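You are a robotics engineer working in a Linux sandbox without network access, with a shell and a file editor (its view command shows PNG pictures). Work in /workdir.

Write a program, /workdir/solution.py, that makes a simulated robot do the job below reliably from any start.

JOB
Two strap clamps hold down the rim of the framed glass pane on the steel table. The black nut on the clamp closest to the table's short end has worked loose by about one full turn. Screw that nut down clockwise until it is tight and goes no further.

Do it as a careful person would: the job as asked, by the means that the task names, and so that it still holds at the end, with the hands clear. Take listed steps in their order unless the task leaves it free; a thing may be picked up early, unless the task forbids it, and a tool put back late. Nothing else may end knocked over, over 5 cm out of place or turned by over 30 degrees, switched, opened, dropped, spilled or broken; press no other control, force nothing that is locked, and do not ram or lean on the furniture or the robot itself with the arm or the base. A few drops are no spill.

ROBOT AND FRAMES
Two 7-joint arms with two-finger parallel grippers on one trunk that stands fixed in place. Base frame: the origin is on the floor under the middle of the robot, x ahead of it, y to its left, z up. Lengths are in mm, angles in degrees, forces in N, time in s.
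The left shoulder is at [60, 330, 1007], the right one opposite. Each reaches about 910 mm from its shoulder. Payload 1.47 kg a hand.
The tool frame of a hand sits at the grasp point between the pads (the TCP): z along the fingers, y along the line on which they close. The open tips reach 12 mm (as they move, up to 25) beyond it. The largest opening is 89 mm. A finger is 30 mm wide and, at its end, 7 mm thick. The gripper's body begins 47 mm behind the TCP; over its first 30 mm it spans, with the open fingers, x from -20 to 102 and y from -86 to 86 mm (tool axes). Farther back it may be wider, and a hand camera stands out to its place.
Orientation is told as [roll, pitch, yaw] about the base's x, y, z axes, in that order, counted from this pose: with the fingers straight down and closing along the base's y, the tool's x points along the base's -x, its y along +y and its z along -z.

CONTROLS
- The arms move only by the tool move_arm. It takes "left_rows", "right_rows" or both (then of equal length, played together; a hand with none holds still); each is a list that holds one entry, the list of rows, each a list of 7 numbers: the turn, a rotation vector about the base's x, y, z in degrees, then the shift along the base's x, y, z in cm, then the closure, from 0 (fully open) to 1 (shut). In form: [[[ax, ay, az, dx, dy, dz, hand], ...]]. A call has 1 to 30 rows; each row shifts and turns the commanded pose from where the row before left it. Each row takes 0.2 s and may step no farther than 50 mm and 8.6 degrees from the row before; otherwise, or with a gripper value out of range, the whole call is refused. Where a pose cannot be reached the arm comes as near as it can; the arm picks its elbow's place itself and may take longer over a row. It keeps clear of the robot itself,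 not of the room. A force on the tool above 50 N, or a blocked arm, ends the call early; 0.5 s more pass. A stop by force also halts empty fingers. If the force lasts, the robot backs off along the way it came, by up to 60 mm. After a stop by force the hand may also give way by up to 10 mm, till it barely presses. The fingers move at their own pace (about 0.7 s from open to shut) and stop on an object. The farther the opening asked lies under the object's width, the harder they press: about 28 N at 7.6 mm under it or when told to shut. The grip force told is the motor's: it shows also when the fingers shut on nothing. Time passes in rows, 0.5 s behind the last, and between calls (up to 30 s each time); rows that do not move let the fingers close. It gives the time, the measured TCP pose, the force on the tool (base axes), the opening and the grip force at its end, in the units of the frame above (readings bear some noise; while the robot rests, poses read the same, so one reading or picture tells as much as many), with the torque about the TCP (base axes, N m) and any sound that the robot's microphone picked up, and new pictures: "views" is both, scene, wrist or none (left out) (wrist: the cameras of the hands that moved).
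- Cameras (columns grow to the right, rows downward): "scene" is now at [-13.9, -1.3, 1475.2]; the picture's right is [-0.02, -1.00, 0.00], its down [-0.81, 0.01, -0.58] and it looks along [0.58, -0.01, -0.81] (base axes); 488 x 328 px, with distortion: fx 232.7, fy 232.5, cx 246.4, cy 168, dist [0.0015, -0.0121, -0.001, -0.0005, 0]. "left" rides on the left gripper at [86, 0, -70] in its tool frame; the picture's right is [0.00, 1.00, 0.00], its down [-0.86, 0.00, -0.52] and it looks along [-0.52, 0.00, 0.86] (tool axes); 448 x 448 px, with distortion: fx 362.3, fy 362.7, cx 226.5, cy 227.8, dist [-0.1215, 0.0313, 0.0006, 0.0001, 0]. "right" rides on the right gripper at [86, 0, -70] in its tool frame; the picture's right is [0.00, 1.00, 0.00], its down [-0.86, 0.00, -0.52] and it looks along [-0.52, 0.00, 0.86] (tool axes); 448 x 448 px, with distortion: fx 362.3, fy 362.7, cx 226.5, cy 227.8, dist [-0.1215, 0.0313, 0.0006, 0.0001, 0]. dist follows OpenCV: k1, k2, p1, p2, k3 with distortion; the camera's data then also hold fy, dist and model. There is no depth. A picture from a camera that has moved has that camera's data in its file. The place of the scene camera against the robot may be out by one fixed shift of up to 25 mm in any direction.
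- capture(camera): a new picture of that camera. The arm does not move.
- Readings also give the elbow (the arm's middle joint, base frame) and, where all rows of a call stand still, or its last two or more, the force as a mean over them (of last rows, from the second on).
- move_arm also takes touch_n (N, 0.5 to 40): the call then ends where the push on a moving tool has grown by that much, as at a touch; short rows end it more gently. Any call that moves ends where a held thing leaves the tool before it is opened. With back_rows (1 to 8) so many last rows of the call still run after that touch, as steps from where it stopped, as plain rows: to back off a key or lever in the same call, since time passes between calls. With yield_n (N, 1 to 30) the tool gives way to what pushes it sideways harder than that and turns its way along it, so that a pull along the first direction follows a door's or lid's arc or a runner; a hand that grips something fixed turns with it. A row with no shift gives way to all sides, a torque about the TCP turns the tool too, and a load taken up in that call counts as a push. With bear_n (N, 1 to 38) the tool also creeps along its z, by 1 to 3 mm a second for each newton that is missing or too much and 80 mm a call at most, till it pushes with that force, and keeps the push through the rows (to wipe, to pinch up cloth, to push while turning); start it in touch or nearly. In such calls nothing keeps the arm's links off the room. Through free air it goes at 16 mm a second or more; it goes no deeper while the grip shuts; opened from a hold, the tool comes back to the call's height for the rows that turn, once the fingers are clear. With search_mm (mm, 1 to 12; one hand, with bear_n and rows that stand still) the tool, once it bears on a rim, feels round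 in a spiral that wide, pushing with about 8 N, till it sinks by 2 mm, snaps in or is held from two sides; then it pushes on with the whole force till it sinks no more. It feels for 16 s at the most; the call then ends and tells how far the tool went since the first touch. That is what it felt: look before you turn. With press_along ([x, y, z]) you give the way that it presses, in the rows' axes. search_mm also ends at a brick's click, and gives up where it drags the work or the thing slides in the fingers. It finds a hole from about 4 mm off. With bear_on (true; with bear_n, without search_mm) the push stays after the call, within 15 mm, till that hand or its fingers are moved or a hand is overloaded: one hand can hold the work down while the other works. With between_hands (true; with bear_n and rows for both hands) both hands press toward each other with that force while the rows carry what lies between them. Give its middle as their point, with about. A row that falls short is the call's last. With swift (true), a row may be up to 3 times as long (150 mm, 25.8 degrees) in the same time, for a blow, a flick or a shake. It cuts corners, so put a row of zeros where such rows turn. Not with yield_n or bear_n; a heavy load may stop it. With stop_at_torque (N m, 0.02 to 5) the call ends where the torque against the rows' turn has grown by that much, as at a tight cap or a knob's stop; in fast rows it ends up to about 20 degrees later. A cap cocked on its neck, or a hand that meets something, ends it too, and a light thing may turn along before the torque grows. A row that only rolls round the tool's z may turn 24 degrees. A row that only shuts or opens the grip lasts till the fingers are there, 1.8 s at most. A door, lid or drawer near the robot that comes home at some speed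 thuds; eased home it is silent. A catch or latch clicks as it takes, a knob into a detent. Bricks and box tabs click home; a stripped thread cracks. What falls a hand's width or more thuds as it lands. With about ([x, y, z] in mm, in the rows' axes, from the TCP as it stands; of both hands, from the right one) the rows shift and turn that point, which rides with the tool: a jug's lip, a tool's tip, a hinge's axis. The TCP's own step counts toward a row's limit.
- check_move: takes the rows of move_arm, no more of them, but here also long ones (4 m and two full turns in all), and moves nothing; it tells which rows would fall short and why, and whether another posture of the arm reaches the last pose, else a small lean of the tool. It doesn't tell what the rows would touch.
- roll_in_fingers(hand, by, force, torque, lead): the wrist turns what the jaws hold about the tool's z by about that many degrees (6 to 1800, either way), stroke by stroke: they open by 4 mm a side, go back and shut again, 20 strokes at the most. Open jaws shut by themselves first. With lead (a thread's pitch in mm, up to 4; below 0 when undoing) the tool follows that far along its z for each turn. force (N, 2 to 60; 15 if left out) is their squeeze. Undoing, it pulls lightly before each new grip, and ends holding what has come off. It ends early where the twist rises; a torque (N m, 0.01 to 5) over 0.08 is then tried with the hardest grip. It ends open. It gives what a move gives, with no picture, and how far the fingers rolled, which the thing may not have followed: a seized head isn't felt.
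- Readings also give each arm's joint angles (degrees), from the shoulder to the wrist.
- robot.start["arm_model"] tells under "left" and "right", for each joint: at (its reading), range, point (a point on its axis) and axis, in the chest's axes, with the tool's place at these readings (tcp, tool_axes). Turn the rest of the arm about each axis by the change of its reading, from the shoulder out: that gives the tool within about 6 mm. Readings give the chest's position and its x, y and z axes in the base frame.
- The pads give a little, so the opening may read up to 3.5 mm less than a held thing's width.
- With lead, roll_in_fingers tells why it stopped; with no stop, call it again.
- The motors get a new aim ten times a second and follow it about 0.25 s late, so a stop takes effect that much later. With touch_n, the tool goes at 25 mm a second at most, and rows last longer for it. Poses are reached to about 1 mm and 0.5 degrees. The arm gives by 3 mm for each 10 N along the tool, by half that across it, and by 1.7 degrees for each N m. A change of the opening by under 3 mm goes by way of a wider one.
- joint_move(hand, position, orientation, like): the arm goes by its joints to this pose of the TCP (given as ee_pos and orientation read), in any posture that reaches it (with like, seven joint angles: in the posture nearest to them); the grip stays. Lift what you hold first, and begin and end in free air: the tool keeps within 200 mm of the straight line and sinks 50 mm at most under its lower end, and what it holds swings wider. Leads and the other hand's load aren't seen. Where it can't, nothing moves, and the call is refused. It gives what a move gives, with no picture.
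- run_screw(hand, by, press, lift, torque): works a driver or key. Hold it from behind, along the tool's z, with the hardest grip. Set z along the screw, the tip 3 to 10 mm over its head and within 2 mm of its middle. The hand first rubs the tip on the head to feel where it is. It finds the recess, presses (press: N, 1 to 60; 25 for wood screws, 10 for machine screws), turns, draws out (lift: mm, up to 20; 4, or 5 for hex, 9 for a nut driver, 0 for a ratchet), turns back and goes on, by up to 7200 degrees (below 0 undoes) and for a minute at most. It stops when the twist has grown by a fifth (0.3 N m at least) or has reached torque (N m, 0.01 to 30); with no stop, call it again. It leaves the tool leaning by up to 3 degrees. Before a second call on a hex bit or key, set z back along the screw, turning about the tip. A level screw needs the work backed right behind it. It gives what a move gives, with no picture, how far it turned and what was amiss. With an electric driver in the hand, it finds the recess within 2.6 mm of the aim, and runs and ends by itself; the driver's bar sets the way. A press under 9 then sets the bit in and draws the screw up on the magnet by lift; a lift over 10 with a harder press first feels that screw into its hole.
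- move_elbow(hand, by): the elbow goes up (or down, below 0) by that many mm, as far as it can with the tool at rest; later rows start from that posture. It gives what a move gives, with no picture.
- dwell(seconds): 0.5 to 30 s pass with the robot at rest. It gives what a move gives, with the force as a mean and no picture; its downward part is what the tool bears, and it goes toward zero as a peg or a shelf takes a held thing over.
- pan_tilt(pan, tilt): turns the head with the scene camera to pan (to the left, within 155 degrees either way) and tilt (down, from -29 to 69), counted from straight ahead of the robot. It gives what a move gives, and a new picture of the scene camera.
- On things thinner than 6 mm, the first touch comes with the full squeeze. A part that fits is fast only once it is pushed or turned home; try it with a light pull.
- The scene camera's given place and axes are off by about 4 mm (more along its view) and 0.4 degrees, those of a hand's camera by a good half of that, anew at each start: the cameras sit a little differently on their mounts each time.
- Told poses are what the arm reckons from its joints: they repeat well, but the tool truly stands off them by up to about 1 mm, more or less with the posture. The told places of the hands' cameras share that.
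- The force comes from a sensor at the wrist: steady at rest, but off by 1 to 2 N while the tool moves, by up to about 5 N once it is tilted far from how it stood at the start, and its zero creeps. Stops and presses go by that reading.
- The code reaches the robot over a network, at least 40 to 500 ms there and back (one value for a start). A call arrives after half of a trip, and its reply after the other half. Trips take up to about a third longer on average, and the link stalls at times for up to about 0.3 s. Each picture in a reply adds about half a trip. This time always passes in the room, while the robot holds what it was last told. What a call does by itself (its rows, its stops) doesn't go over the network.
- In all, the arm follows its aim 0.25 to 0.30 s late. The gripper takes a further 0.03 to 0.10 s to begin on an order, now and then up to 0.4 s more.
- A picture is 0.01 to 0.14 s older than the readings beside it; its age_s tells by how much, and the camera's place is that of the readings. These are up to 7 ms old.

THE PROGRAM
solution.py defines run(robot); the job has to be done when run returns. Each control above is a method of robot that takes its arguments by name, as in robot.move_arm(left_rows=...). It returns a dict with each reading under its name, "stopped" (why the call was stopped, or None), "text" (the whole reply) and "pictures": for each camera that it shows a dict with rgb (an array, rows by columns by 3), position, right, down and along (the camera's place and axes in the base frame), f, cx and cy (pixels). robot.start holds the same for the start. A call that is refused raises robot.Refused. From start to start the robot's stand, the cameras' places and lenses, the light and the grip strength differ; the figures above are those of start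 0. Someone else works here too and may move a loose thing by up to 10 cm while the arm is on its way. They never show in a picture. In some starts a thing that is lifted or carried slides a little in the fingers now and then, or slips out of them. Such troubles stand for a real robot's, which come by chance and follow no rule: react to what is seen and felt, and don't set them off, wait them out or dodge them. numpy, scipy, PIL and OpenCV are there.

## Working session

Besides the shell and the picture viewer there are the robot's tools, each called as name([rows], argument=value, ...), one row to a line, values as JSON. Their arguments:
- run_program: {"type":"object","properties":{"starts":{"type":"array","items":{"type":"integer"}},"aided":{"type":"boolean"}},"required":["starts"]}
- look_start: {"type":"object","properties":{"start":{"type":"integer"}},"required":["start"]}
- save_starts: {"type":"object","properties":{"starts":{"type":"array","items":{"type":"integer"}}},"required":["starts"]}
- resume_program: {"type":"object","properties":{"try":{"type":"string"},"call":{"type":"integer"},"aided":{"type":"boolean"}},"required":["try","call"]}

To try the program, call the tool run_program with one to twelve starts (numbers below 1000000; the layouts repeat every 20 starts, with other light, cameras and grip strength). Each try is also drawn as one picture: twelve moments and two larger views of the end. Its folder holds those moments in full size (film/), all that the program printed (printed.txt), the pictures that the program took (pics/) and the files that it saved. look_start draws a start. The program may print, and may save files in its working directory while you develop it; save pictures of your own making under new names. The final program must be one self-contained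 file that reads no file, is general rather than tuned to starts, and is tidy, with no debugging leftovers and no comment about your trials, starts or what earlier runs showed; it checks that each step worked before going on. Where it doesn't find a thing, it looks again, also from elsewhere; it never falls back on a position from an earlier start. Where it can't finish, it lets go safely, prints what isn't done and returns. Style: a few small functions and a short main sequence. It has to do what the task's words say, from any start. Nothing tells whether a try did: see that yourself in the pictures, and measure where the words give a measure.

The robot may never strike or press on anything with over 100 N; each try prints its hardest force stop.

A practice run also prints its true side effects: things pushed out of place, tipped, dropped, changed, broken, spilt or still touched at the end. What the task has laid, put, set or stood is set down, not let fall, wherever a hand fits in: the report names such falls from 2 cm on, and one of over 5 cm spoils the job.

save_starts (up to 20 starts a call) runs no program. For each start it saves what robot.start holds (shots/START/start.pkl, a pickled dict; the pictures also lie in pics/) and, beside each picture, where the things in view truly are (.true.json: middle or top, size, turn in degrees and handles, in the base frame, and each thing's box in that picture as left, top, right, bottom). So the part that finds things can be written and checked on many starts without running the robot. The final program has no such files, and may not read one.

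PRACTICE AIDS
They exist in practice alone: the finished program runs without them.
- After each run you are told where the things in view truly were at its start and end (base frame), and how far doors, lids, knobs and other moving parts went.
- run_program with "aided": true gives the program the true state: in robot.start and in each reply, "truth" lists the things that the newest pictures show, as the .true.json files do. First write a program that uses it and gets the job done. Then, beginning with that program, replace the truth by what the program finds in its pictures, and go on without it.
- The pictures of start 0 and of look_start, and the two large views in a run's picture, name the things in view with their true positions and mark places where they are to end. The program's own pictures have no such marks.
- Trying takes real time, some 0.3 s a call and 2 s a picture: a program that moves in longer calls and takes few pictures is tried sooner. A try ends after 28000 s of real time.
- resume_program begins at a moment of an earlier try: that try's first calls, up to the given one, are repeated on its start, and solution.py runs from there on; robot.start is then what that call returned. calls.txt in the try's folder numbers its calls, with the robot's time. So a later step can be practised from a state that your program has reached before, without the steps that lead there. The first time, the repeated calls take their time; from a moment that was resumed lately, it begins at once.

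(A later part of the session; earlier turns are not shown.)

run_program(starts=[0], aided=true)

```text
start 0: the program ran to its end; ended at 20 s after 8 calls; force stops 0; side effects: none; picture: runs/002_start0/film.png
truly, at the start (base frame, mm): outer clamp nut middle [543.0, 2.0, 857.0], turned to 210.0 degrees (shut -150.0, open 720.0); pack one catch middle [496.0, 299.0, 918.0], turned to -0.0 degrees (shut 0.0, open 9.0); drill head rocker switch middle [569.0, 277.0, 930.0], turned to -12.0 degrees (shut -12.0, open 12.0); drill battery middle [494.0, 299.0, 862.0], turned 91.0 degrees; steel step block middle [448.0, 2.0, 842.0], turned -90.0 degrees; steel clamp strap middle [525.0, 2.0, 836.0], turned -90.0 degrees; outer clamp washer middle [543.0, 2.0, 849.0], slid to 1.1 (shut -1.0, open 6.0); stop screw middle [543.0, 104.0, 797.0], turned 90.0 degrees; drill tool head middle [660.0, 319.0, 890.0], turned 92.0 degrees; wooden block middle [595.0, 7.0, 817.0], turned 90.0 degrees; stop screw middle [644.0, 155.0, 797.0], turned 90.0 degrees
truly, at the end (base frame, mm): outer clamp nut middle [543.0, 2.0, 857.0], turned to 210.0 degrees (shut -150.0, open 720.0); outer clamp washer middle [543.0, 2.0, 849.0], slid to 1.1 (shut -1.0, open 6.0); steel clamp strap middle [525.0, 2.0, 836.0], turned -90.0 degrees; wooden block middle [595.0, 7.0, 817.0], turned 90.0 degrees; steel step block middle [448.0, 2.0, 842.0], turned -90.0 degrees; stop screw middle [543.0, 104.0, 797.0], turned 90.0 degrees; framed glass pane middle [702.0, -5.0, 805.0], turned 90.0 degrees; stop screw middle [644.0, 155.0, 797.0], turned 90.0 degrees; pack one catch middle [496.0, 299.0, 918.0], turned to -0.0 degrees (shut 0.0, open 9.0); drill head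 rocker switch middle [569.0, 277.0, 930.0], turned to -12.0 degrees (shut -12.0, open 12.0); wooden block middle [810.0, 12.0, 817.0], turned 90.0 degrees; drill battery middle [494.0, 299.0, 862.0], turned 91.0 degrees; drill tool head middle [660.0, 319.0, 890.0], turned 92.0 degrees; steel clamp strap middle [881.0, 2.0, 836.0], turned 90.0 degrees; inner clamp nut middle [898.0, 2.0, 856.0], turned to -141.4 degrees (shut -150.0, open 720.0); inner clamp washer middle [898.0, 2.0, 847.0], slid to -0.7 (shut -1.0, open 6.0)
truly, parts that move: outer clamp nut turns from -150 (shut) to 720 (open) degrees: 210 at the start, 210 to 210 on the way, 210 at the end; pack one catch turns from 0 (shut) to 9 (open) degrees: -0 at the start, -0 to -0 on the way, -0 at the end; drill head rocker switch turns from -12 (shut) to 12 (open) degrees: -12 at the start, -12 to -12 on the way, -12 at the end; outer clamp washer slides from -1 (shut) to 6 (open) mm: 1.1 at the start, 1.1 to 1.1 on the way, 1.1 at the end; inner clamp nut turns from -150 (shut) to 720 (open) degrees: -141.4 at the start, -141.4 to -141.4 on the way, -141.4 at the end; inner clamp washer slides from -1 (shut) to 6 (open) mm: -0.7 at the start, -0.7 to -0.7 on the way, -0.7 at the end
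, tilt: [-0.9, 54.3]
clock: 11.9
left_ee_pos: [353.1, 169.0, 1105.2]
left_orientation: [0.0, 0.0, 0.0]
left_ft_force: [-0.3, 0.0, -0.1]
left_moment: [0.01, -0.06, 0.0]
left_finger_gap: 88.8
left_grasp_force: 0.1
left_joint angles: [52.6, -28.9, -17.3, 119.9, -8.3, 88.0, -142.4]
left_elbow: [13.1, 417.1, 1287.9]
right_ee_pos: [542.9, 1.7, 916.5]
right_orientation: [-0.1, 0.5, -89.9]
right_ft_force: [-0.1, 0.2, 0.2]
right_moment: [-0.02, -0.01, -0.01]
right_finger_gap: 88.8
right_grasp_force: 0.1
right_joint angles: [70.9, 32.5, -46.6, 91.9, 25.7, 66.6, -71.7]
right_elbow: [158.1, -165.0, 1235.0]
right joints allow a turn about the tool's z of: [260.0, -110.0]
chest position: [0.1, 0.1, 1007.0]
chest axes: [[1.0, 0.0, 0.0], [0.0, 1.0, -0.0001], [0.0, 0.0001, 1.0]]
head pan, tilt: [-0.9, 54.3]
clock: 15.5
left_ee_pos: [353.1, 169.0, 1105.2]
left_orientation: [0.0, 0.0, 0.0]
left_ft_force: [-0.3, -0.1, 0.4]
left_moment: [0.01, -0.04, -0.01]
left_finger_gap: 88.8
left_grasp_force: 0.0
left_joint angles: [52.6, -28.9, -17.3, 119.9, -8.3, 88.0, -142.4]
left_elbow: [13.1, 417.1, 1287.9]
right_ee_pos: [542.9, 1.9, 917.0]
right_orientation: [0.1, -0.1, -0.1]
right_ft_force: [-0.5, 0.0, 0.0]
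right_moment: [0.0, -0.07, -0.01]
right_finger_gap: 88.8
right_grasp_force: 0.0
right_joint angles: [59.5, 27.7, -30.9, 92.4, 15.4, 64.1, -155.1]
right_elbow: [173.2, -191.9, 1245.2]
right joints allow a turn about the tool's z of: [350.0, -20.0]
chest position: [0.1, 0.0, 1007.0]
chest axes: [[1.0, 0.0, 0.0], [0.0, 1.0, 0.0], [0.0, 0.0, 1.0]]
head pan, tilt: [-0.9, 54.3]
clock: 19.2
left_ee_pos: [353.1, 169.0, 1105.2]
left_orientation: [0.0, 0.0, 0.0]
left_ft_force: [-0.4, -0.3, -0.2]
left_moment: [0.04, -0.05, 0.0]
left_finger_gap: 88.8
left_grasp_force: 0.0
left_joint angles: [52.6, -28.9, -17.3, 119.9, -8.3, 88.0, -142.4]
left_elbow: [13.1, 417.1, 1287.9]
right_ee_pos: [541.2, 3.0, 915.1]
right_orientation: [-0.1, -0.1, 68.7]
right_ft_force: [0.0, -0.2, -0.4]
right_moment: [0.05, 0.0, -0.01]
right_finger_gap: 88.8
right_grasp_force: 0.0
right_joint angles: [-14.5, 87.2, 110.3, 87.3, -88.1, 110.4, -175.1]
right_elbow: [354.9, -355.1, 1040.0]
right hand out of reach, approached as far as the arm can: row 10 (row 10: joint 7 at its end (1 is at the shoulder); short by 1.0 mm and 6.0 degrees)
right joints allow a turn about the tool's z of: [350.0, 0.0]
chest position: [0.1, 0.0, 1007.0]
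chest axes: [[1.0, 0.0, 0.0], [0.0, 1.0, 0.0], [0.0, 0.0, 1.0]]
head pan, tilt: [-0.9, 54.3]
```

```bash
cd /workdir; ls runs/002_start0 runs/002_start0/pics; cat runs/002_start0/calls.txt | cut -c1-200; grep -E "right_(ee|ori|joint)|allow|reach" runs/002_start0/printed.txt; python3 - <<'E'
import cv2,numpy as np,glob
fs=sorted(glob.glob('/workdir/runs/002_start0/pics/*right.png'))
print(fs)
ims=[cv2.imread(f) for f in fs][-8:]
m=np.vstack([np.hstack(ims[r*4:r*4+4]) for r in range(2)])
cv2.imwrite('/tmp/m.png',m)
E
```

```text
runs/002_start0:
calls.txt
film
film.png
pics
printed.txt
solution.py

runs/002_start0/pics:
000_left.json
000_left.png
000_right.json
000_right.png
000_scene.json
000_scene.png
001_right.json
001_right.png
001_scene.json
001_scene.png
002_right.json
002_right.png
002_scene.json
002_scene.png
003_right.json
003_right.png
003_scene.json
003_scene.png
004_right.json
004_right.png
004_scene.json
004_scene.png
005_right.json
005_right.png
005_scene.json
005_scene.png
006_right.json
006_right.png
006_scene.json
006_scene.png
007_right.json
007_right.png
007_scene.json
007_scene.png
008_right.json
008_right.png
008_scene.json
008_scene.png
1 2.1 s move_arm
2 3.8 s move_arm
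3 5.3 s move_arm
4 6.9 s move_arm
5 8.4 s move_arm
6 11.9 s move_arm
7 15.5 s move_arm
8 19.2 s move_arm
right_ee_pos: [483.3, 1.6, 1055.8]
right_orientation: [-0.1, 0.1, 0.0]
right_joint angles: [64.1, 13.5, -30.3, 87.5, 6.8, 81.0, -146.6]
right joints allow a turn about the tool's z of: [350.0, -30.0]
right_ee_pos: [543.1, 1.7, 976.9]
right_orientation: [-0.1, 0.1, 0.0]
right_joint angles: [58.9, 25.4, -31.2, 85.4, 13.4, 73.1, -153.8]
right joints allow a turn about the tool's z of: [350.0, -20.0]
right_ee_pos: [542.7, 1.9, 918.2]
right_orientation: [0.1, -0.1, 0.0]
right_joint angles: [58.2, 27.3, -29.2, 92.3, 14.4, 64.0, -154.6]
right joints allow a turn about the tool's z of: [350.0, -20.0]
right_ee_pos: [593.3, 2.6, 926.6]
right_orientation: [0.1, -0.1, 0.0]
right_joint angles: [52.6, 36.5, -29.6, 77.2, 18.1, 70.9, -158.0]
right joints allow a turn about the tool's z of: [350.0, -20.0]
right_ee_pos: [542.7, 1.7, 892.5]
right_orientation: [0.1, -0.2, 0.0]
right_joint angles: [58.6, 28.8, -29.3, 94.6, 15.7, 60.5, -155.4]
right joints allow a turn about the tool's z of: [350.0, -20.0]
right_ee_pos: [542.9, 1.7, 916.5]
right_orientation: [-0.1, 0.5, -89.9]
right_joint angles: [70.9, 32.5, -46.6, 91.9, 25.7, 66.6, -71.7]
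right joints allow a turn about the tool's z of: [260.0, -110.0]
right_ee_pos: [542.9, 1.9, 917.0]
right_orientation: [0.1, -0.1, -0.1]
right_joint angles: [59.5, 27.7, -30.9, 92.4, 15.4, 64.1, -155.1]
right joints allow a turn about the tool's z of: [350.0, -20.0]
right_ee_pos: [541.2, 3.0, 915.1]
right_orientation: [-0.1, -0.1, 68.7]
right_joint angles: [-14.5, 87.2, 110.3, 87.3, -88.1, 110.4, -175.1]
right hand out of reach, approached as far as the arm can: row 10 (row 10: joint 7 at its end (1 is at the shoulder); short by 1.0 mm and 6.0 degrees)
right joints allow a turn about the tool's z of: [350.0, 0.0]
['/workdir/runs/002_start0/pics/000_right.png', '/workdir/runs/002_start0/pics/001_right.png', '/workdir/runs/002_start0/pics/002_right.png', '/workdir/runs/002_start0/pics/003_right.png', '/workdir/runs/002_start0/pics/004_right.png', '/workdir/runs/002_start0/pics/005_right.png', '/workdir/runs/002_start0/pics/006_right.png', '/workdir/runs/002_start0/pics/007_right.png', '/workdir/runs/002_start0/pics/008_right.png']
```

View /tmp/m.png

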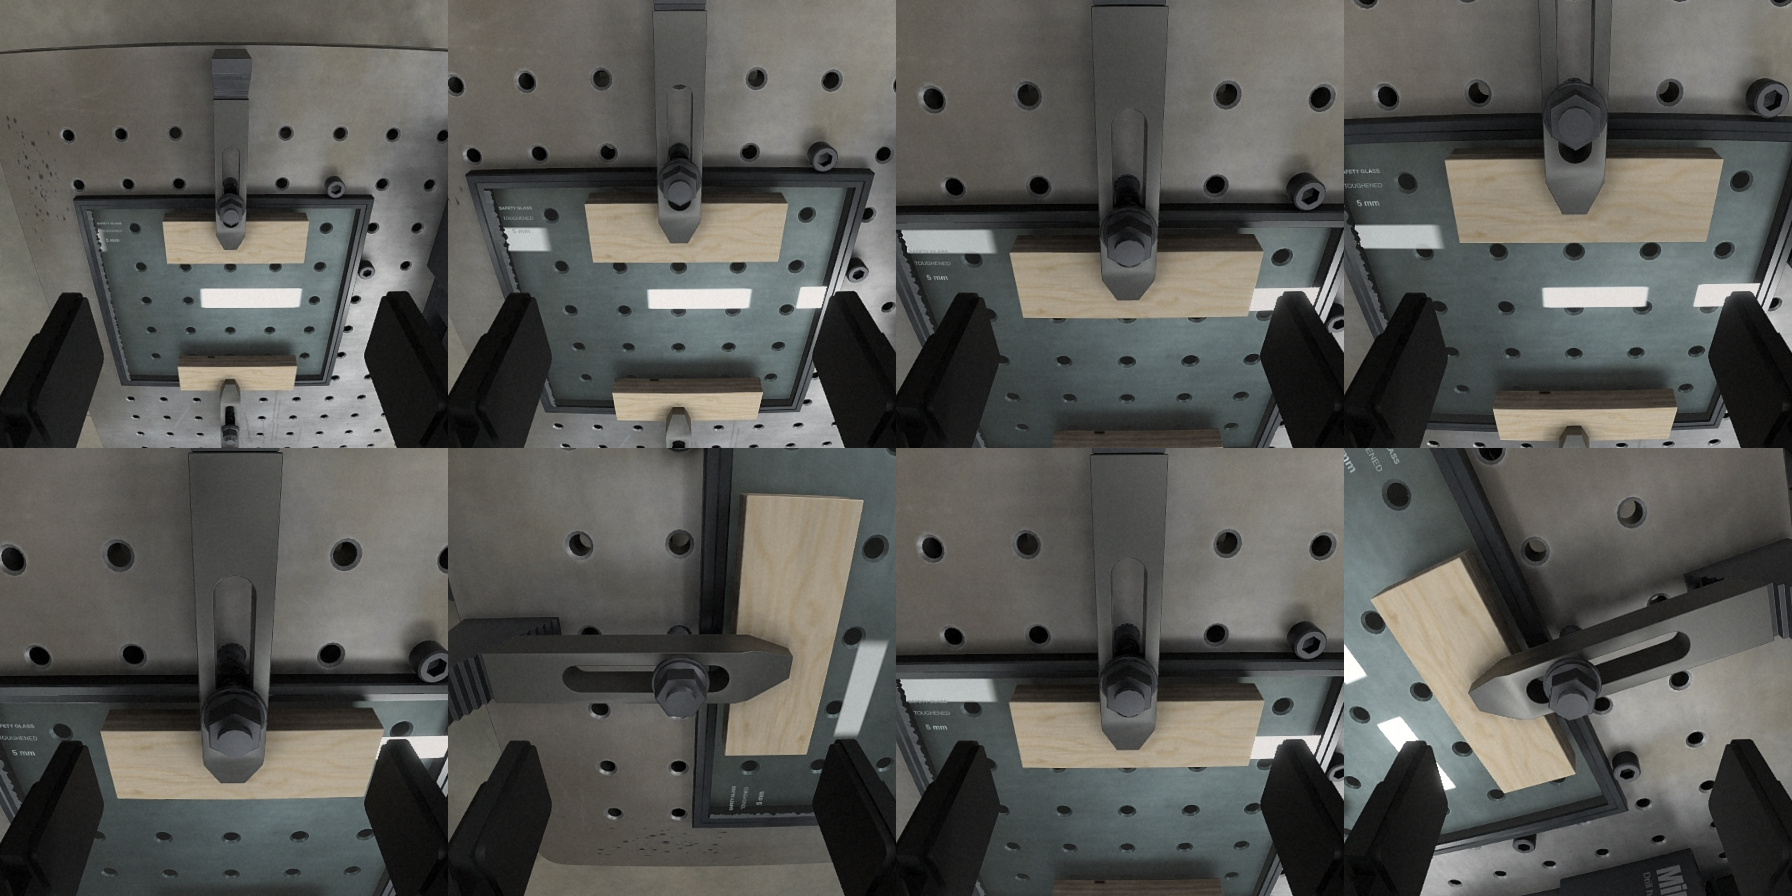

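View /workdir/runs/002_start0/film.png

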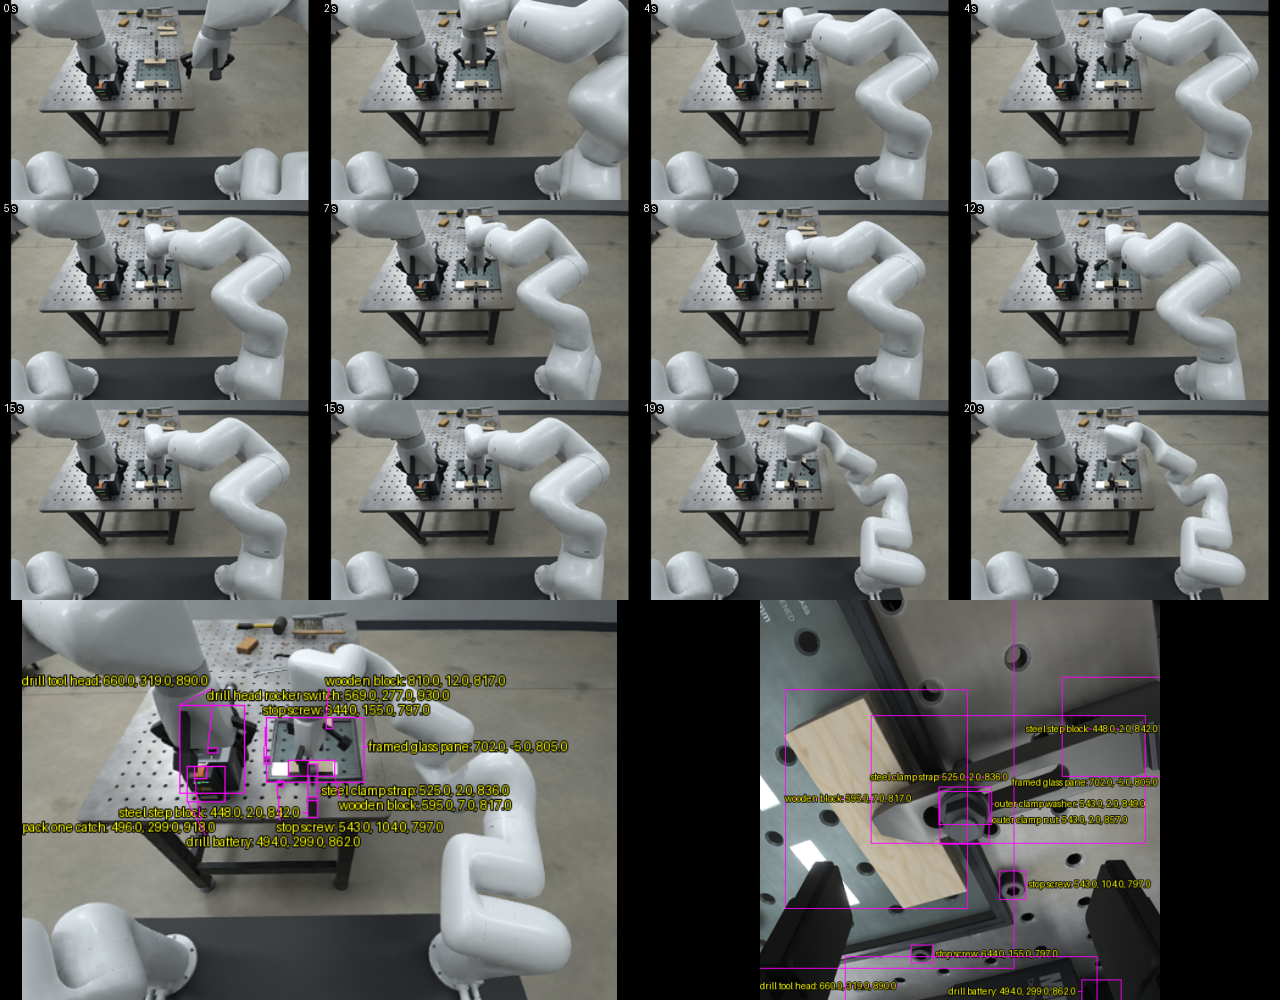

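```bash
cd /workdir; python3 - <<'E'
import cv2,numpy as np,json
out=[]
for k in [1,2,3,4,5,6,7,8]:
    im=cv2.imread(f'runs/002_start0/pics/00{k}_right.png'); c=json.load(open(f'runs/002_start0/pics/00{k}_right.json'))
    R=np.array([c['right'],c['down'],c['along']]); K=np.array([[c['f'],0,c['cx']],[0,c['fy'],c['cy']],[0,0,1]])
    p=cv2.projectPoints((R@(np.array([543,2,857.])-c['position']))[None],np.zeros(3),np.zeros(3),K,np.array(c['dist'],float))[0][0,0]
    x,y=np.round(p).astype(int)
    cr=im[y-55:y+55,x-55:x+55].astype(float)
    cr=np.clip(cr*2,0,255).astype(np.uint8)
    cr=cv2.resize(cr,None,fx=4,fy=4,interpolation=cv2.INTER_CUBIC)
    out.append(cr)
cv2.imwrite('/tmp/m.png',np.vstack([np.hstack(out[:4]),np.hstack(out[4:])]))
E
```

```text
(no output)
```

View /tmp/m.png

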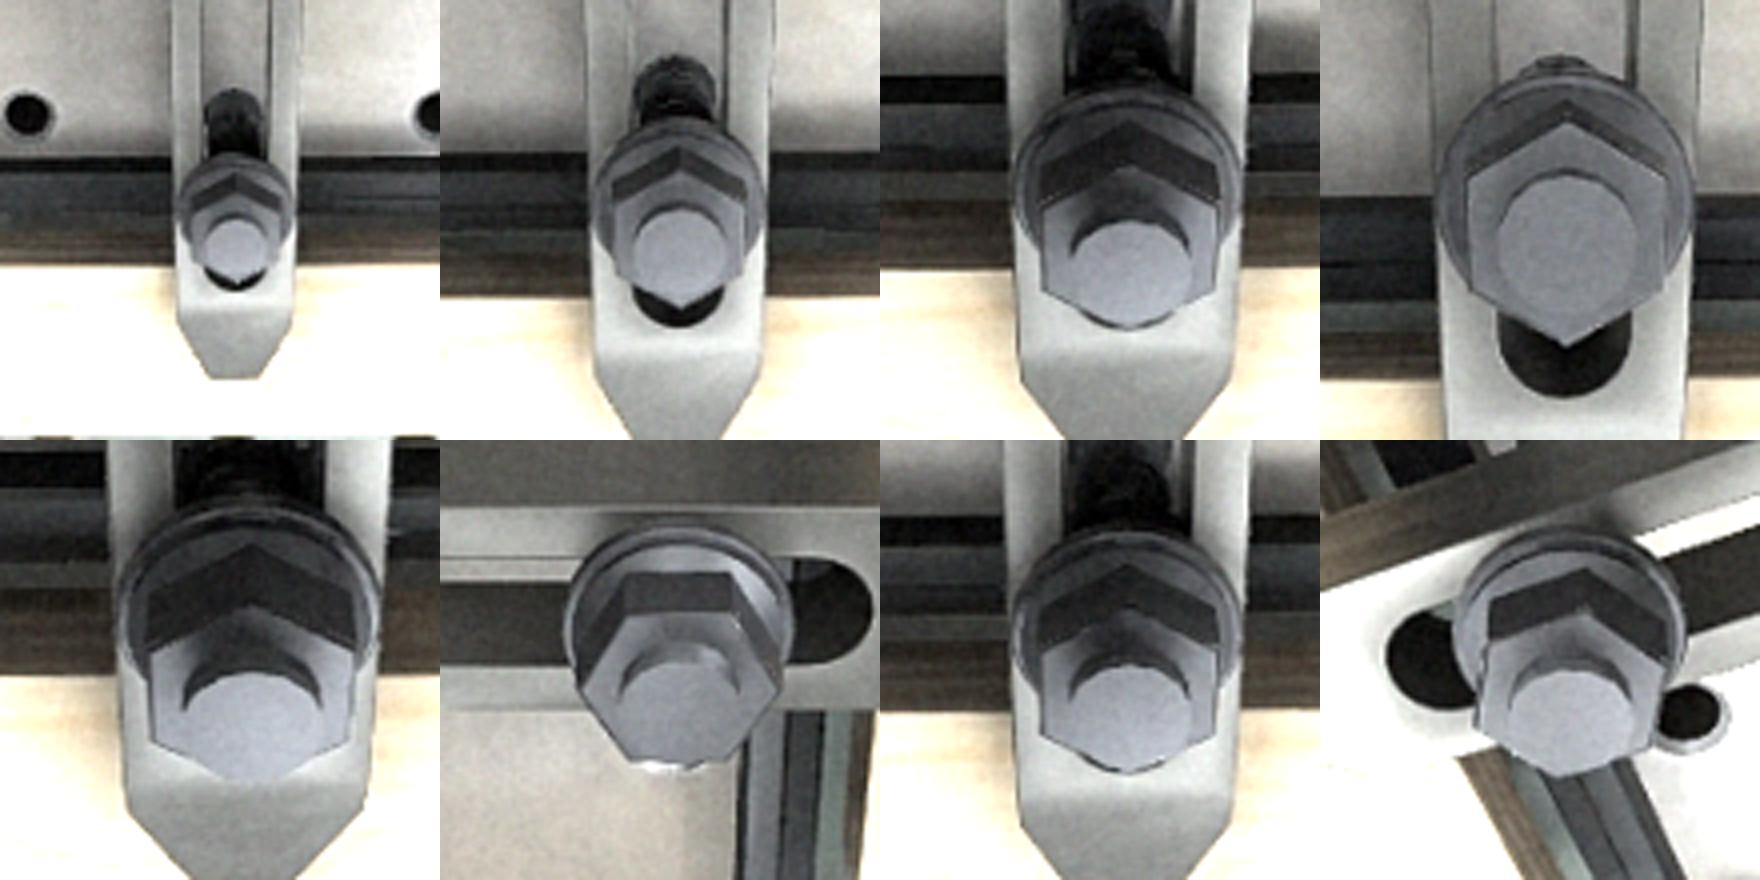

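```bash
cd /workdir; cat > ov.py <<'E'
import cv2,numpy as np,json,sys
def proj(c,P):
    R=np.array([c['right'],c['down'],c['along']]); K=np.array([[c['f'],0,c['cx']],[0,c['fy'],c['cy']],[0,0,1]])
    return cv2.projectPoints((np.atleast_2d(P)-c['position'])@R.T,np.zeros(3),np.zeros(3),K,np.array(c['dist'],float))[0][:,0]
def ray(c,uv):
    R=np.array([c['right'],c['down'],c['along']]); K=np.array([[c['f'],0,c['cx']],[0,c['fy'],c['cy']],[0,0,1]])
    n=cv2.undistortPoints(np.array([[uv]],float),K,np.array(c['dist'],float))[0,0]
    d=np.array([*n,1])@R; return np.array(c['position']),d/np.linalg.norm(d)
def tri(rs):
    A=sum(np.eye(3)-np.outer(d,d) for p,d in rs); b=sum((np.eye(3)-np.outer(d,d))@p for p,d in rs)
    X=np.linalg.solve(A,b); return X,[round(np.linalg.norm(np.cross(X-p,d)),2) for p,d in rs]
if __name__=='__main__':
    cams={};org={}
    for k in range(1,9):
        c=json.load(open(f'runs/002_start0/pics/00{k}_right.json'));cams[k]=c
        org[k]=np.round(proj(c,np.array([543,2,857.]))[0]).astype(int)-55
    def px(k,x,y):
        x-=((k-1)%4)*440;y-=((k-1)//4)*440
        return ray(cams[k],org[k]+(np.array([x,y])+.5)/4-.5)
    for name,pts in {'near top corner':[(2,679,175),(3,1130,168),(4,1567,124),(5,251,605),(6,779,683)][:4],
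      'near bottom corner':[(2,679,146),(3,1130,120),(4,1567,99),(5,251,542)],
      'far top corner':[(2,680,308),(4,1565,346)],
      'L1':[(2,614,203),(3,1042,203),(4,1470,183),(5,148,647)],
      'R1':[(2,746,203),(3,1219,204),(4,1666,183),(5,355,648)],
      'L2':[(2,618,276),(3,1043,292),(4,1471,293),(5,152,742)],
      'R2':[(2,743,277),(3,1215,293),(4,1662,293),(5,350,743)],
      'stud':[(2,680,248),(3,1130,274),(4,1567,248),(5,251,724),(6,678,711)],
      }.items():
        print(name,tri([px(*p) for p in pts]))
E
python3 ov.py
```

```text
near top corner (array([533.29762925,   4.5439371 , 861.85133546]), [np.float64(0.68), np.float64(0.25), np.float64(0.46), np.float64(0.43)])
near bottom corner (array([532.5192048 ,   4.66960203, 853.25263778]), [np.float64(0.6), np.float64(0.26), np.float64(0.41), np.float64(0.4)])
far top corner (array([552.68080793,   4.39274317, 865.7492159 ]), [np.float64(0.21), np.float64(0.21)])
L1 (array([538.6334023 ,  -4.57982568, 860.46547387]), [np.float64(0.2), np.float64(0.16), np.float64(0.14), np.float64(0.07)])
R1 (array([538.50846046,  13.93632172, 860.84352001]), [np.float64(0.17), np.float64(0.25), np.float64(0.36), np.float64(0.23)])
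L2 (array([548.96350454,  -4.4728043 , 862.01848379]), [np.float64(0.51), np.float64(0.04), np.float64(0.42), np.float64(0.23)])
R2 (array([548.90621107,  13.82038012, 862.31851117]), [np.float64(0.55), np.float64(0.27), np.float64(0.48), np.float64(0.37)])
stud (array([543.20079326,   4.27095634, 866.98317738]), [np.float64(0.52), np.float64(0.51), np.float64(0.26), np.float64(1.0), np.float64(2.08)])
```

```bash
cd /workdir; cat > common.txt <<'E'
import numpy as np, pickle
from scipy.spatial.transform import Rotation as Rot

def goto(robot, st, hand, pos, rpy=(0,0,0), grip=0.0, views=None, step=40, **kw):
    p=np.array(st[hand+'_ee_pos'],float); R=Rot.from_euler('xyz',st[hand+'_orientation'],degrees=True)
    d=np.array(pos,float)-p; rv=(Rot.from_euler('xyz',rpy,degrees=True)*R.inv()).as_rotvec(degrees=True)
    n=int(max(1,np.ceil(np.linalg.norm(d)/step),np.ceil(np.linalg.norm(rv)/8)))
    rows=[[*(rv/n),*(d/n/10),grip] for _ in range(n)]+[[0,0,0,0,0,0,grip]]*2
    a={hand+'_rows':[[list(map(float,r)) for r in rows]]}
    if views: a['views']=views
    return robot.move_arm(**a,**kw)
def show(tag,st):
    print('##',tag, st['stopped'])
    for l in st['text'].split('\n'):
        if not l.startswith(('left_','chest','head','right_elbow','right_joint')): print('   ',l)
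    t=st.get('truth')
    if t:
        t=t['things'] if isinstance(t,dict) else t
        print('    TRUE',[(o['now'],o['centre']) for o in t if o['name']=='outer clamp nut'])
def truenut(st):
    t=st['truth']
    t=t['things'] if isinstance(t,dict) else t
    return np.array([o for o in t if o['name']=='outer clamp nut'][0]['centre'])
E
cp common.txt solution.py; cat >> solution.py <<'E'
def run(robot):
    st=robot.start
    nut=truenut(st)
    H='right'
    st=goto(robot,st,H,nut+(0,0,120),grip=0)
    st=goto(robot,st,H,nut+(0,0,50),grip=1,views='wrist'); show('above',st)
    st=goto(robot,st,H,nut+(0,0,20),grip=1,views='wrist',step=2,touch_n=3); show('touch stud',st)
    st=goto(robot,st,H,nut+(0,0,50),grip=1)
    g=1-21/89
    st=goto(robot,st,H,nut+(0,0,50),grip=g,views='wrist'); show('open',st)
    st=goto(robot,st,H,nut+(0,0,5),grip=g,views='wrist',step=2,touch_n=3); show('touch flange',st)
    st=goto(robot,st,H,nut+(0,0,50),grip=g)
    g=1-32/89
    st=goto(robot,st,H,nut+(0,0,50),(0,0,-90),grip=g,views='wrist'); show('open',st)
    st=goto(robot,st,H,nut+(0,0,0),(0,0,-90),grip=g,views='wrist',step=2,touch_n=3); show('touch strap',st)
    st=goto(robot,st,H,nut+(0,0,50),(0,0,-90),grip=g)
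    st=goto(robot,st,H,nut+(0,0,50),grip=g)
E
```

```text
(no output)
```

run_program(starts=[0], aided=true)

```text
start 0: the program ran to its end; ended at 30 s after 11 calls; force stops 0; side effects: none; picture: runs/003_start0/film.png
truly, at the start (base frame, mm): outer clamp nut middle [543.0, 2.0, 857.0], turned to 210.0 degrees (shut -150.0, open 720.0); pack one catch middle [496.0, 299.0, 918.0], turned to -0.0 degrees (shut 0.0, open 9.0); drill head rocker switch middle [569.0, 277.0, 930.0], turned to -12.0 degrees (shut -12.0, open 12.0); drill battery middle [494.0, 299.0, 862.0], turned 91.0 degrees; steel step block middle [448.0, 2.0, 842.0], turned -90.0 degrees; steel clamp strap middle [525.0, 2.0, 836.0], turned -90.0 degrees; outer clamp washer middle [543.0, 2.0, 849.0], slid to 1.1 (shut -1.0, open 6.0); stop screw middle [543.0, 104.0, 797.0], turned 90.0 degrees; drill tool head middle [660.0, 319.0, 890.0], turned 92.0 degrees; wooden block middle [595.0, 7.0, 817.0], turned 90.0 degrees; stop screw middle [644.0, 155.0, 797.0], turned 90.0 degrees
truly, at the end (base frame, mm): outer clamp nut middle [543.0, 2.0, 857.0], turned to 210.0 degrees (shut -150.0, open 720.0); outer clamp washer middle [543.0, 2.0, 849.0], slid to 1.1 (shut -1.0, open 6.0); steel clamp strap middle [525.0, 2.0, 836.0], turned -90.0 degrees; wooden block middle [595.0, 7.0, 817.0], turned 90.0 degrees; steel step block middle [448.0, 2.0, 842.0], turned -90.0 degrees; stop screw middle [543.0, 104.0, 797.0], turned 90.0 degrees; framed glass pane middle [702.0, -5.0, 805.0], turned 90.0 degrees; stop screw middle [644.0, 155.0, 797.0], turned 90.0 degrees; pack one catch middle [496.0, 299.0, 918.0], turned to -0.0 degrees (shut 0.0, open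 9.0); drill head rocker switch middle [569.0, 277.0, 930.0], turned to -12.0 degrees (shut -12.0, open 12.0); wooden block middle [810.0, 12.0, 817.0], turned 90.0 degrees; drill battery middle [494.0, 299.0, 862.0], turned 91.0 degrees; drill tool head middle [660.0, 319.0, 890.0], turned 92.0 degrees; steel clamp strap middle [881.0, 2.0, 836.0], turned 90.0 degrees; inner clamp nut middle [898.0, 2.0, 856.0], turned to -141.3 degrees (shut -150.0, open 720.0); inner clamp washer middle [898.0, 2.0, 847.0], slid to -0.7 (shut -1.0, open 6.0)
truly, parts that move: outer clamp nut turns from -150 (shut) to 720 (open) degrees: 210 at the start, 210 to 210 on the way, 210 at the end; pack one catch turns from 0 (shut) to 9 (open) degrees: -0 at the start, -0 to -0 on the way, -0 at the end; drill head rocker switch turns from -12 (shut) to 12 (open) degrees: -12 at the start, -12 to -12 on the way, -12 at the end; outer clamp washer slides from -1 (shut) to 6 (open) mm: 1.1 at the start, 1.1 to 1.1 on the way, 1.1 at the end; inner clamp nut turns from -150 (shut) to 720 (open) degrees: -141.4 at the start, -141.4 to -141.3 on the way, -141.3 at the end; inner clamp washer slides from -1 (shut) to 6 (open) mm: -0.7 at the start, -0.7 to -0.7 on the way, -0.7 at the end
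 1.0]
    right_moment: [-0.02, -0.01, -0.01]
    right_finger_gap: 0.0
    right_grasp_force: 23.1
    right joints allow a turn about the tool's z of: [350.0, -20.0]
    stopped in row 11 (right hand): the force on the tool changed by as much as was asked; the commanded pose now lies on the row's line, as far along as the tool got
    TRUE [(210.0, [543.0, 2.0, 857.0])]
## open None
    clock: 10.0
    right_ee_pos: [542.8, 2.5, 907.6]
    right_orientation: [-0.1, -0.2, 0.0]
    right_ft_force: [-0.1, -0.1, 0.0]
    right_mean force: [-0.1, 0.06, 0.1]
    right_moment: [0.02, -0.01, 0.0]
    right_finger_gap: 20.8
    right_grasp_force: 0.1
    right joints allow a turn about the tool's z of: [350.0, -20.0]
    TRUE [(210.0, [543.0, 2.0, 857.0])]
## touch flange stopped in row 19 (right hand): the force on the tool changed by as much as was asked; the commanded pose now lies on the row's line, as far along as the tool got
    clock: 14.5
    right_ee_pos: [543.4, 2.8, 875.5]
    right_orientation: [-0.1, -0.2, 0.0]
    right_ft_force: [0.0, 0.3, 0.8]
    right_moment: [0.01, 0.02, -0.01]
    right_finger_gap: 20.8
    right_grasp_force: 0.1
    right joints allow a turn about the tool's z of: [350.0, -20.0]
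    stopped in row 19 (right hand): the force on the tool changed by as much as was asked; the commanded pose now lies on the row's line, as far along as the tool got
    TRUE [(210.0, [543.0, 2.0, 857.0])]
## open None
    clock: 19.5
    right_ee_pos: [543.0, 3.1, 907.1]
    right_orientation: [0.0, 0.0, -90.1]
    right_ft_force: [0.0, 0.1, 0.2]
    right_mean force: [-0.13, 0.11, 0.13]
    right_moment: [0.0, 0.0, -0.01]
    right_finger_gap: 32.0
    right_grasp_force: 0.0
    right joints allow a turn about the tool's z of: [260.0, -110.0]
    TRUE [(210.0, [543.0, 2.0, 857.0])]
## touch strap stopped in row 21 (right hand): the force on the tool changed by as much as was asked; the commanded pose now lies on the row's line, as far along as the tool got
    clock: 24.4
    right_ee_pos: [543.0, 2.9, 870.8]
    right_orientation: [0.0, 0.0, -90.1]
    right_ft_force: [-0.1, -0.1, 0.7]
    right_moment: [0.02, -0.02, 0.0]
    right_finger_gap: 32.0
    right_grasp_force: 0.0
    right joints allow a turn about the tool's z of: [260.0, -110.0]
    stopped in row 21 (right hand): the force on the tool changed by as much as was asked; the commanded pose now lies on the row's line, as far along as the tool got
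    TRUE [(210.0, [543.0, 2.0, 857.0])]
```

```bash
cd /workdir; d=$(ls -d runs/* | tail -1); echo $d; cat $d/printed.txt; cat > mont.py <<'E'
import cv2,numpy as np,glob,sys
fs=sorted(glob.glob(sys.argv[1]+'/pics/*right.png'))[1:]
if len(sys.argv)>2: fs=[fs[int(i)] for i in sys.argv[2:]]
print([f[-13:-10] for f in fs])
ims=[cv2.imread(f) for f in fs]
ims=[np.clip(255*(i/255.)**.7,0,255).astype(np.uint8) for i in ims]
while len(ims)%4: ims.append(ims[0]*0)
cv2.imwrite('/tmp/m.png',np.vstack([np.hstack(ims[r:r+4]) for r in range(0,len(ims),4)]))
E
python3 mont.py $d
```

```text
runs/003_start0
## above None
    clock: 4.2
    right_ee_pos: [543.3, 1.8, 907.8]
    right_orientation: [0.1, -0.2, 0.0]
    right_ft_force: [-0.2, 0.3, -0.1]
    right_mean force: [0.05, 0.2, -0.4]
    right_moment: [-0.03, -0.01, 0.01]
    right_finger_gap: 0.0
    right_grasp_force: 22.4
    right joints allow a turn about the tool's z of: [350.0, -20.0]
    TRUE [(210.0, [543.0, 2.0, 857.0])]
## touch stud stopped in row 11 (right hand): the force on the tool changed by as much as was asked; the commanded pose now lies on the row's line, as far along as the tool got
    clock: 7.2
    right_ee_pos: [543.3, 1.9, 890.6]
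    right_orientation: [0.1, -0.2, 0.0]
    right_ft_force: [-0.2, 0.2, 1.0]
    right_moment: [-0.02, -0.01, -0.01]
    right_finger_gap: 0.0
    right_grasp_force: 23.1
    right joints allow a turn about the tool's z of: [350.0, -20.0]
    stopped in row 11 (right hand): the force on the tool changed by as much as was asked; the commanded pose now lies on the row's line, as far along as the tool got
    TRUE [(210.0, [543.0, 2.0, 857.0])]
## open None
    clock: 10.0
    right_ee_pos: [542.8, 2.5, 907.6]
    right_orientation: [-0.1, -0.2, 0.0]
    right_ft_force: [-0.1, -0.1, 0.0]
    right_mean force: [-0.1, 0.06, 0.1]
    right_moment: [0.02, -0.01, 0.0]
    right_finger_gap: 20.8
    right_grasp_force: 0.1
    right joints allow a turn about the tool's z of: [350.0, -20.0]
    TRUE [(210.0, [543.0, 2.0, 857.0])]
## touch flange stopped in row 19 (right hand): the force on the tool changed by as much as was asked; the commanded pose now lies on the row's line, as far along as the tool got
    clock: 14.5
    right_ee_pos: [543.4, 2.8, 875.5]
    right_orientation: [-0.1, -0.2, 0.0]
    right_ft_force: [0.0, 0.3, 0.8]
    right_moment: [0.01, 0.02, -0.01]
    right_finger_gap: 20.8
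    right_grasp_force: 0.1
    right joints allow a turn about the tool's z of: [350.0, -20.0]
    stopped in row 19 (right hand): the force on the tool changed by as much as was asked; the commanded pose now lies on the row's line, as far along as the tool got
    TRUE [(210.0, [543.0, 2.0, 857.0])]
## open None
    clock: 19.5
    right_ee_pos: [543.0, 3.1, 907.1]
    right_orientation: [0.0, 0.0, -90.1]
    right_ft_force: [0.0, 0.1, 0.2]
    right_mean force: [-0.13, 0.11, 0.13]
    right_moment: [0.0, 0.0, -0.01]
    right_finger_gap: 32.0
    right_grasp_force: 0.0
    right joints allow a turn about the tool's z of: [260.0, -110.0]
    TRUE [(210.0, [543.0, 2.0, 857.0])]
## touch strap stopped in row 21 (right hand): the force on the tool changed by as much as was asked; the commanded pose now lies on the row's line, as far along as the tool got
    clock: 24.4
    right_ee_pos: [543.0, 2.9, 870.8]
    right_orientation: [0.0, 0.0, -90.1]
    right_ft_force: [-0.1, -0.1, 0.7]
    right_moment: [0.02, -0.02, 0.0]
    right_finger_gap: 32.0
    right_grasp_force: 0.0
    right joints allow a turn about the tool's z of: [260.0, -110.0]
    stopped in row 21 (right hand): the force on the tool changed by as much as was asked; the commanded pose now lies on the row's line, as far along as the tool got
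    TRUE [(210.0, [543.0, 2.0, 857.0])]
['002', '003', '006', '007', '010', '011']
```

View /tmp/m.png

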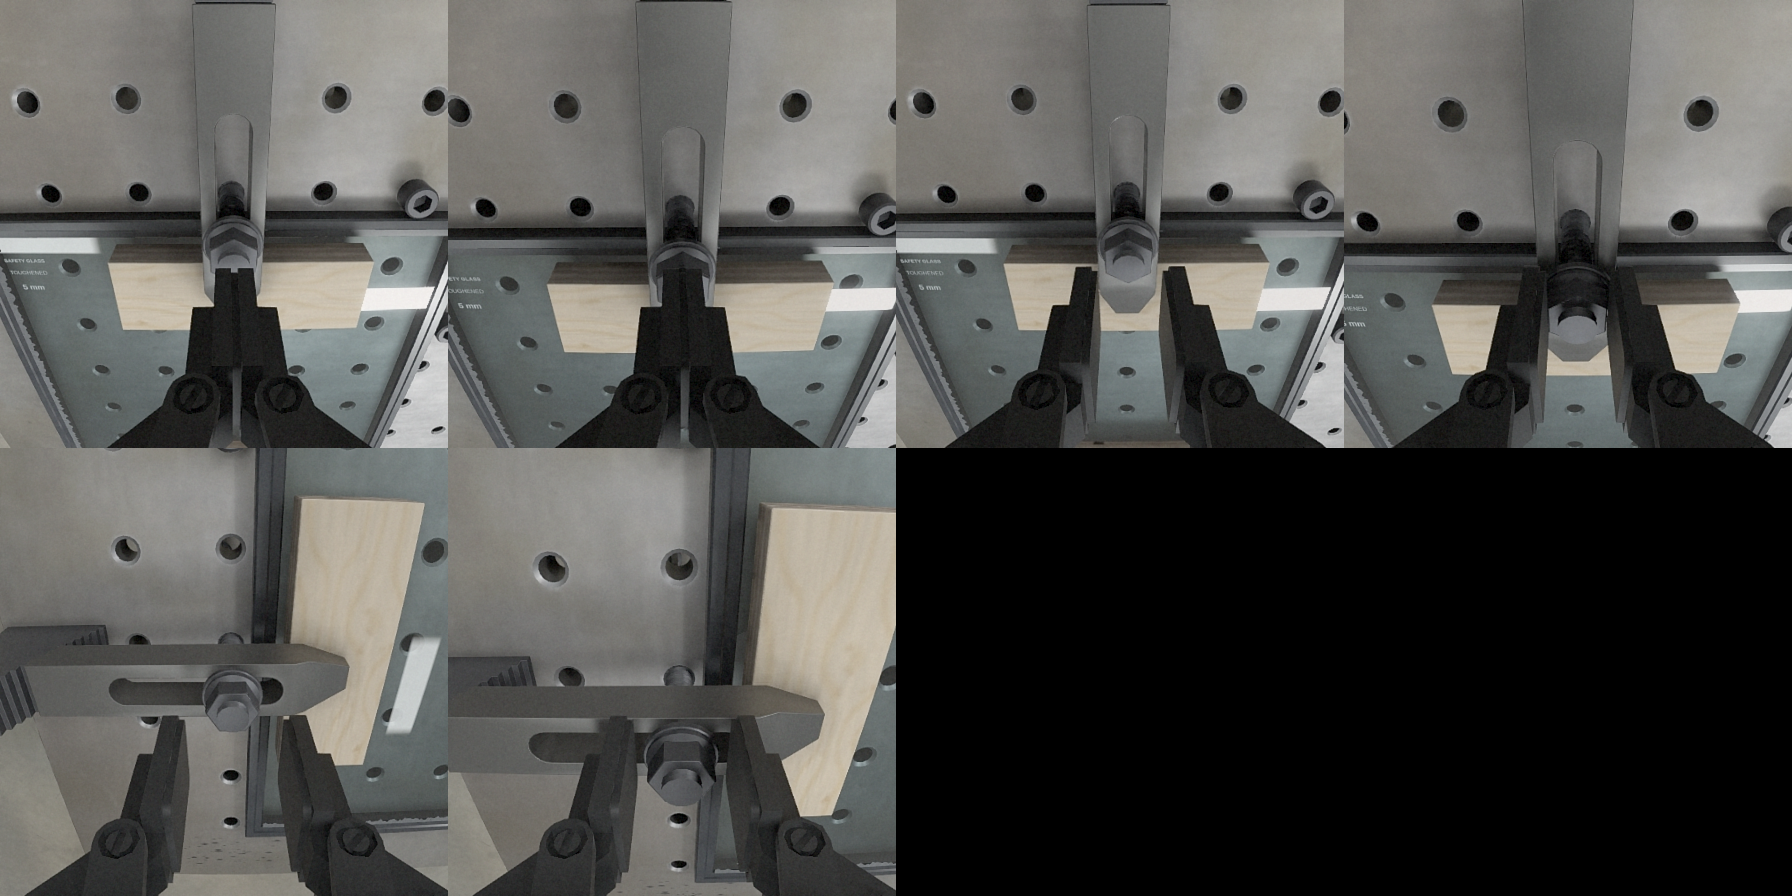

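```bash
cd /workdir; cp common.txt solution.py; cat >> solution.py <<'E'
def run(robot):
    st=robot.start
    nut=truenut(st)+(0,0.4,0)
    H='right'
    g=1-30/89
    st=goto(robot,st,H,nut+(0,0,120),grip=0)
    st=goto(robot,st,H,nut+(0,0,50),grip=g,views='wrist'); show('above',st)
    st=goto(robot,st,H,nut+(0,0,21),grip=g,views='wrist',step=5,touch_n=3); show('down',st)
    for i in range(3):
        st=robot.roll_in_fingers(hand=H,by=480,force=30,torque=0.5,lead=1.75); show('roll',st)
        show('cap',robot.capture(camera='right'))
    p=np.array(st['right_ee_pos'])
    st=goto(robot,st,H,p+(0,0,50),st['right_orientation'],grip=g,views='wrist'); show('up',st)
E
```

```text
(no output)
```

run_program(starts=[0], aided=true)

```text
start 0: the program ran to its end; ended at 110 s after 10 calls; force stops 0; side effects: none; picture: runs/004_start0/film.png
truly, at the start (base frame, mm): outer clamp nut middle [543.0, 2.0, 857.0], turned to 210.0 degrees (shut -150.0, open 720.0); pack one catch middle [496.0, 299.0, 918.0], turned to -0.0 degrees (shut 0.0, open 9.0); drill head rocker switch middle [569.0, 277.0, 930.0], turned to -12.0 degrees (shut -12.0, open 12.0); drill battery middle [494.0, 299.0, 862.0], turned 91.0 degrees; steel step block middle [448.0, 2.0, 842.0], turned -90.0 degrees; steel clamp strap middle [525.0, 2.0, 836.0], turned -90.0 degrees; outer clamp washer middle [543.0, 2.0, 849.0], slid to 1.1 (shut -1.0, open 6.0); stop screw middle [543.0, 104.0, 797.0], turned 90.0 degrees; drill tool head middle [660.0, 319.0, 890.0], turned 92.0 degrees; wooden block middle [595.0, 7.0, 817.0], turned 90.0 degrees; stop screw middle [644.0, 155.0, 797.0], turned 90.0 degrees
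truly, at the end (base frame, mm): outer clamp nut middle [543.0, 2.0, 856.0], turned to -128.4 degrees (shut -150.0, open 720.0); outer clamp washer middle [543.0, 2.0, 847.0], slid to -0.7 (shut -1.0, open 6.0); steel clamp strap middle [525.0, 2.0, 836.0], turned -90.0 degrees; wooden block middle [595.0, 7.0, 817.0], turned 90.0 degrees; steel step block middle [448.0, 2.0, 842.0], turned -90.0 degrees; stop screw middle [543.0, 104.0, 797.0], turned 90.0 degrees; framed glass pane middle [702.0, -5.0, 805.0], turned 90.0 degrees; stop screw middle [644.0, 155.0, 797.0], turned 90.0 degrees; pack one catch middle [496.0, 299.0, 918.0], turned to -0.0 degrees (shut 0.0, open 9.0); drill head rocker switch middle [569.0, 277.0, 930.0], turned to -12.0 degrees (shut -12.0, open 12.0); wooden block middle [810.0, 12.0, 817.0], turned 90.0 degrees; drill battery middle [494.0, 299.0, 862.0], turned 91.0 degrees; drill tool head middle [660.0, 319.0, 890.0], turned 92.0 degrees; steel clamp strap middle [881.0, 2.0, 836.0], turned 90.0 degrees; inner clamp nut middle [898.0, 2.0, 856.0], turned to -139.5 degrees (shut -150.0, open 720.0); inner clamp washer middle [898.0, 2.0, 847.0], slid to -0.7 (shut -1.0, open 6.0)
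truly, parts that move: outer clamp nut turns from -150 (shut) to 720 (open) degrees: 210 at the start, -140.5 to 210 on the way, -128.4 at the end; pack one catch turns from 0 (shut) to 9 (open) degrees: -0 at the start, -0 to -0 on the way, -0 at the end; drill head rocker switch turns from -12 (shut) to 12 (open) degrees: -12 at the start, -12 to -12 on the way, -12 at the end; outer clamp washer slides from -1 (shut) to 6 (open) mm: 1.1 at the start, -0.7 to 1.1 on the way, -0.7 at the end; inner clamp nut turns from -150 (shut) to 720 (open) degrees: -141.4 at the start, -141.4 to -139.5 on the way, -139.5 at the end; inner clamp washer slides from -1 (shut) to 6 (open) mm: -0.7 at the start, -0.7 to -0.7 on the way, -0.7 at the end
43.4, 2.3, 908.0]
    right_orientation: [0.1, 0.0, 0.0]
    right_ft_force: [-0.2, 0.2, -0.1]
    right_mean force: [0.01, 0.21, -0.38]
    right_moment: [-0.02, -0.02, 0.0]
    right_finger_gap: 30.0
    right_grasp_force: 0.2
    right joints allow a turn about the tool's z of: [350.0, -20.0]
    TRUE [(210.0, [543.0, 2.0, 857.0])]
## down None
    clock: 6.8
    right_ee_pos: [542.8, 2.9, 877.8]
    right_orientation: [0.1, 0.0, 0.0]
    right_ft_force: [0.1, 0.0, 0.1]
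    right_mean force: [-0.11, 0.1, 0.05]
    right_moment: [0.01, 0.01, 0.0]
    right_finger_gap: 29.6
    right_grasp_force: 0.1
    right joints allow a turn about the tool's z of: [350.0, -20.0]
    TRUE [(210.0, [543.0, 2.0, 857.0])]
## roll None
    clock: 28.8
    right_ee_pos: [542.9, 3.3, 877.3]
    right_orientation: [-0.2, -0.2, 60.5]
    right_ft_force: [-0.3, 0.1, -0.1]
    right_mean force: [0.0, 0.25, -0.43]
    right_moment: [-0.01, -0.03, 0.0]
    right_finger_gap: 29.6
    right_grasp_force: 0.1
    fingers rolled: 480.0
    strokes: 3
    TRUE [(-135.2, [543.0, 2.0, 856.0])]
## cap None
    taken
    TRUE [(-135.2, [543.0, 2.0, 856.0])]
## roll None
    clock: 70.7
    right_ee_pos: [542.4, 3.0, 879.9]
    right_orientation: [-0.2, -0.1, 120.5]
    right_ft_force: [-0.4, 0.2, -0.1]
    right_mean force: [-0.49, 0.23, -0.27]
    right_moment: [-0.02, -0.04, 0.0]
    right_finger_gap: 32.8
    right_grasp_force: 0.0
    fingers rolled: 480.0
    strokes: 4
    TRUE [(-140.5, [543.0, 2.0, 856.0])]
## cap None
    taken
    TRUE [(-140.5, [543.0, 2.0, 856.0])]
## roll the twist at the wrist rose to the torque asked for
    clock: 107.7
    right_ee_pos: [541.9, 3.0, 880.7]
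    right_orientation: [-0.1, 0.1, 131.0]
    right_ft_force: [-0.2, 0.2, -0.1]
    right_mean force: [-0.14, 0.12, 0.08]
    right_moment: [-0.02, 0.0, 0.01]
    right_finger_gap: 32.0
    right_grasp_force: 0.1
    fingers rolled: 175.0
    strokes: 5
    stopped: the twist at the wrist rose to the torque asked for
    TRUE [(-128.4, [543.0, 2.0, 856.0])]
## cap None
    taken
    TRUE [(-128.4, [543.0, 2.0, 856.0])]
## up None
    clock: 109.5
    right_ee_pos: [541.6, 3.0, 930.5]
    right_orientation: [-0.1, 0.1, 131.0]
    right_ft_force: [-0.2, 0.1, -0.1]
    right_mean force: [-0.43, -0.12, 0.23]
    right_moment: [-0.01, -0.01, 0.01]
    right_finger_gap: 30.0
    right_grasp_force: 0.1
    right joints allow a turn about the tool's z of: [120.0, -260.0]
    TRUE [(-128.4, [543.0, 2.0, 856.0])]
```

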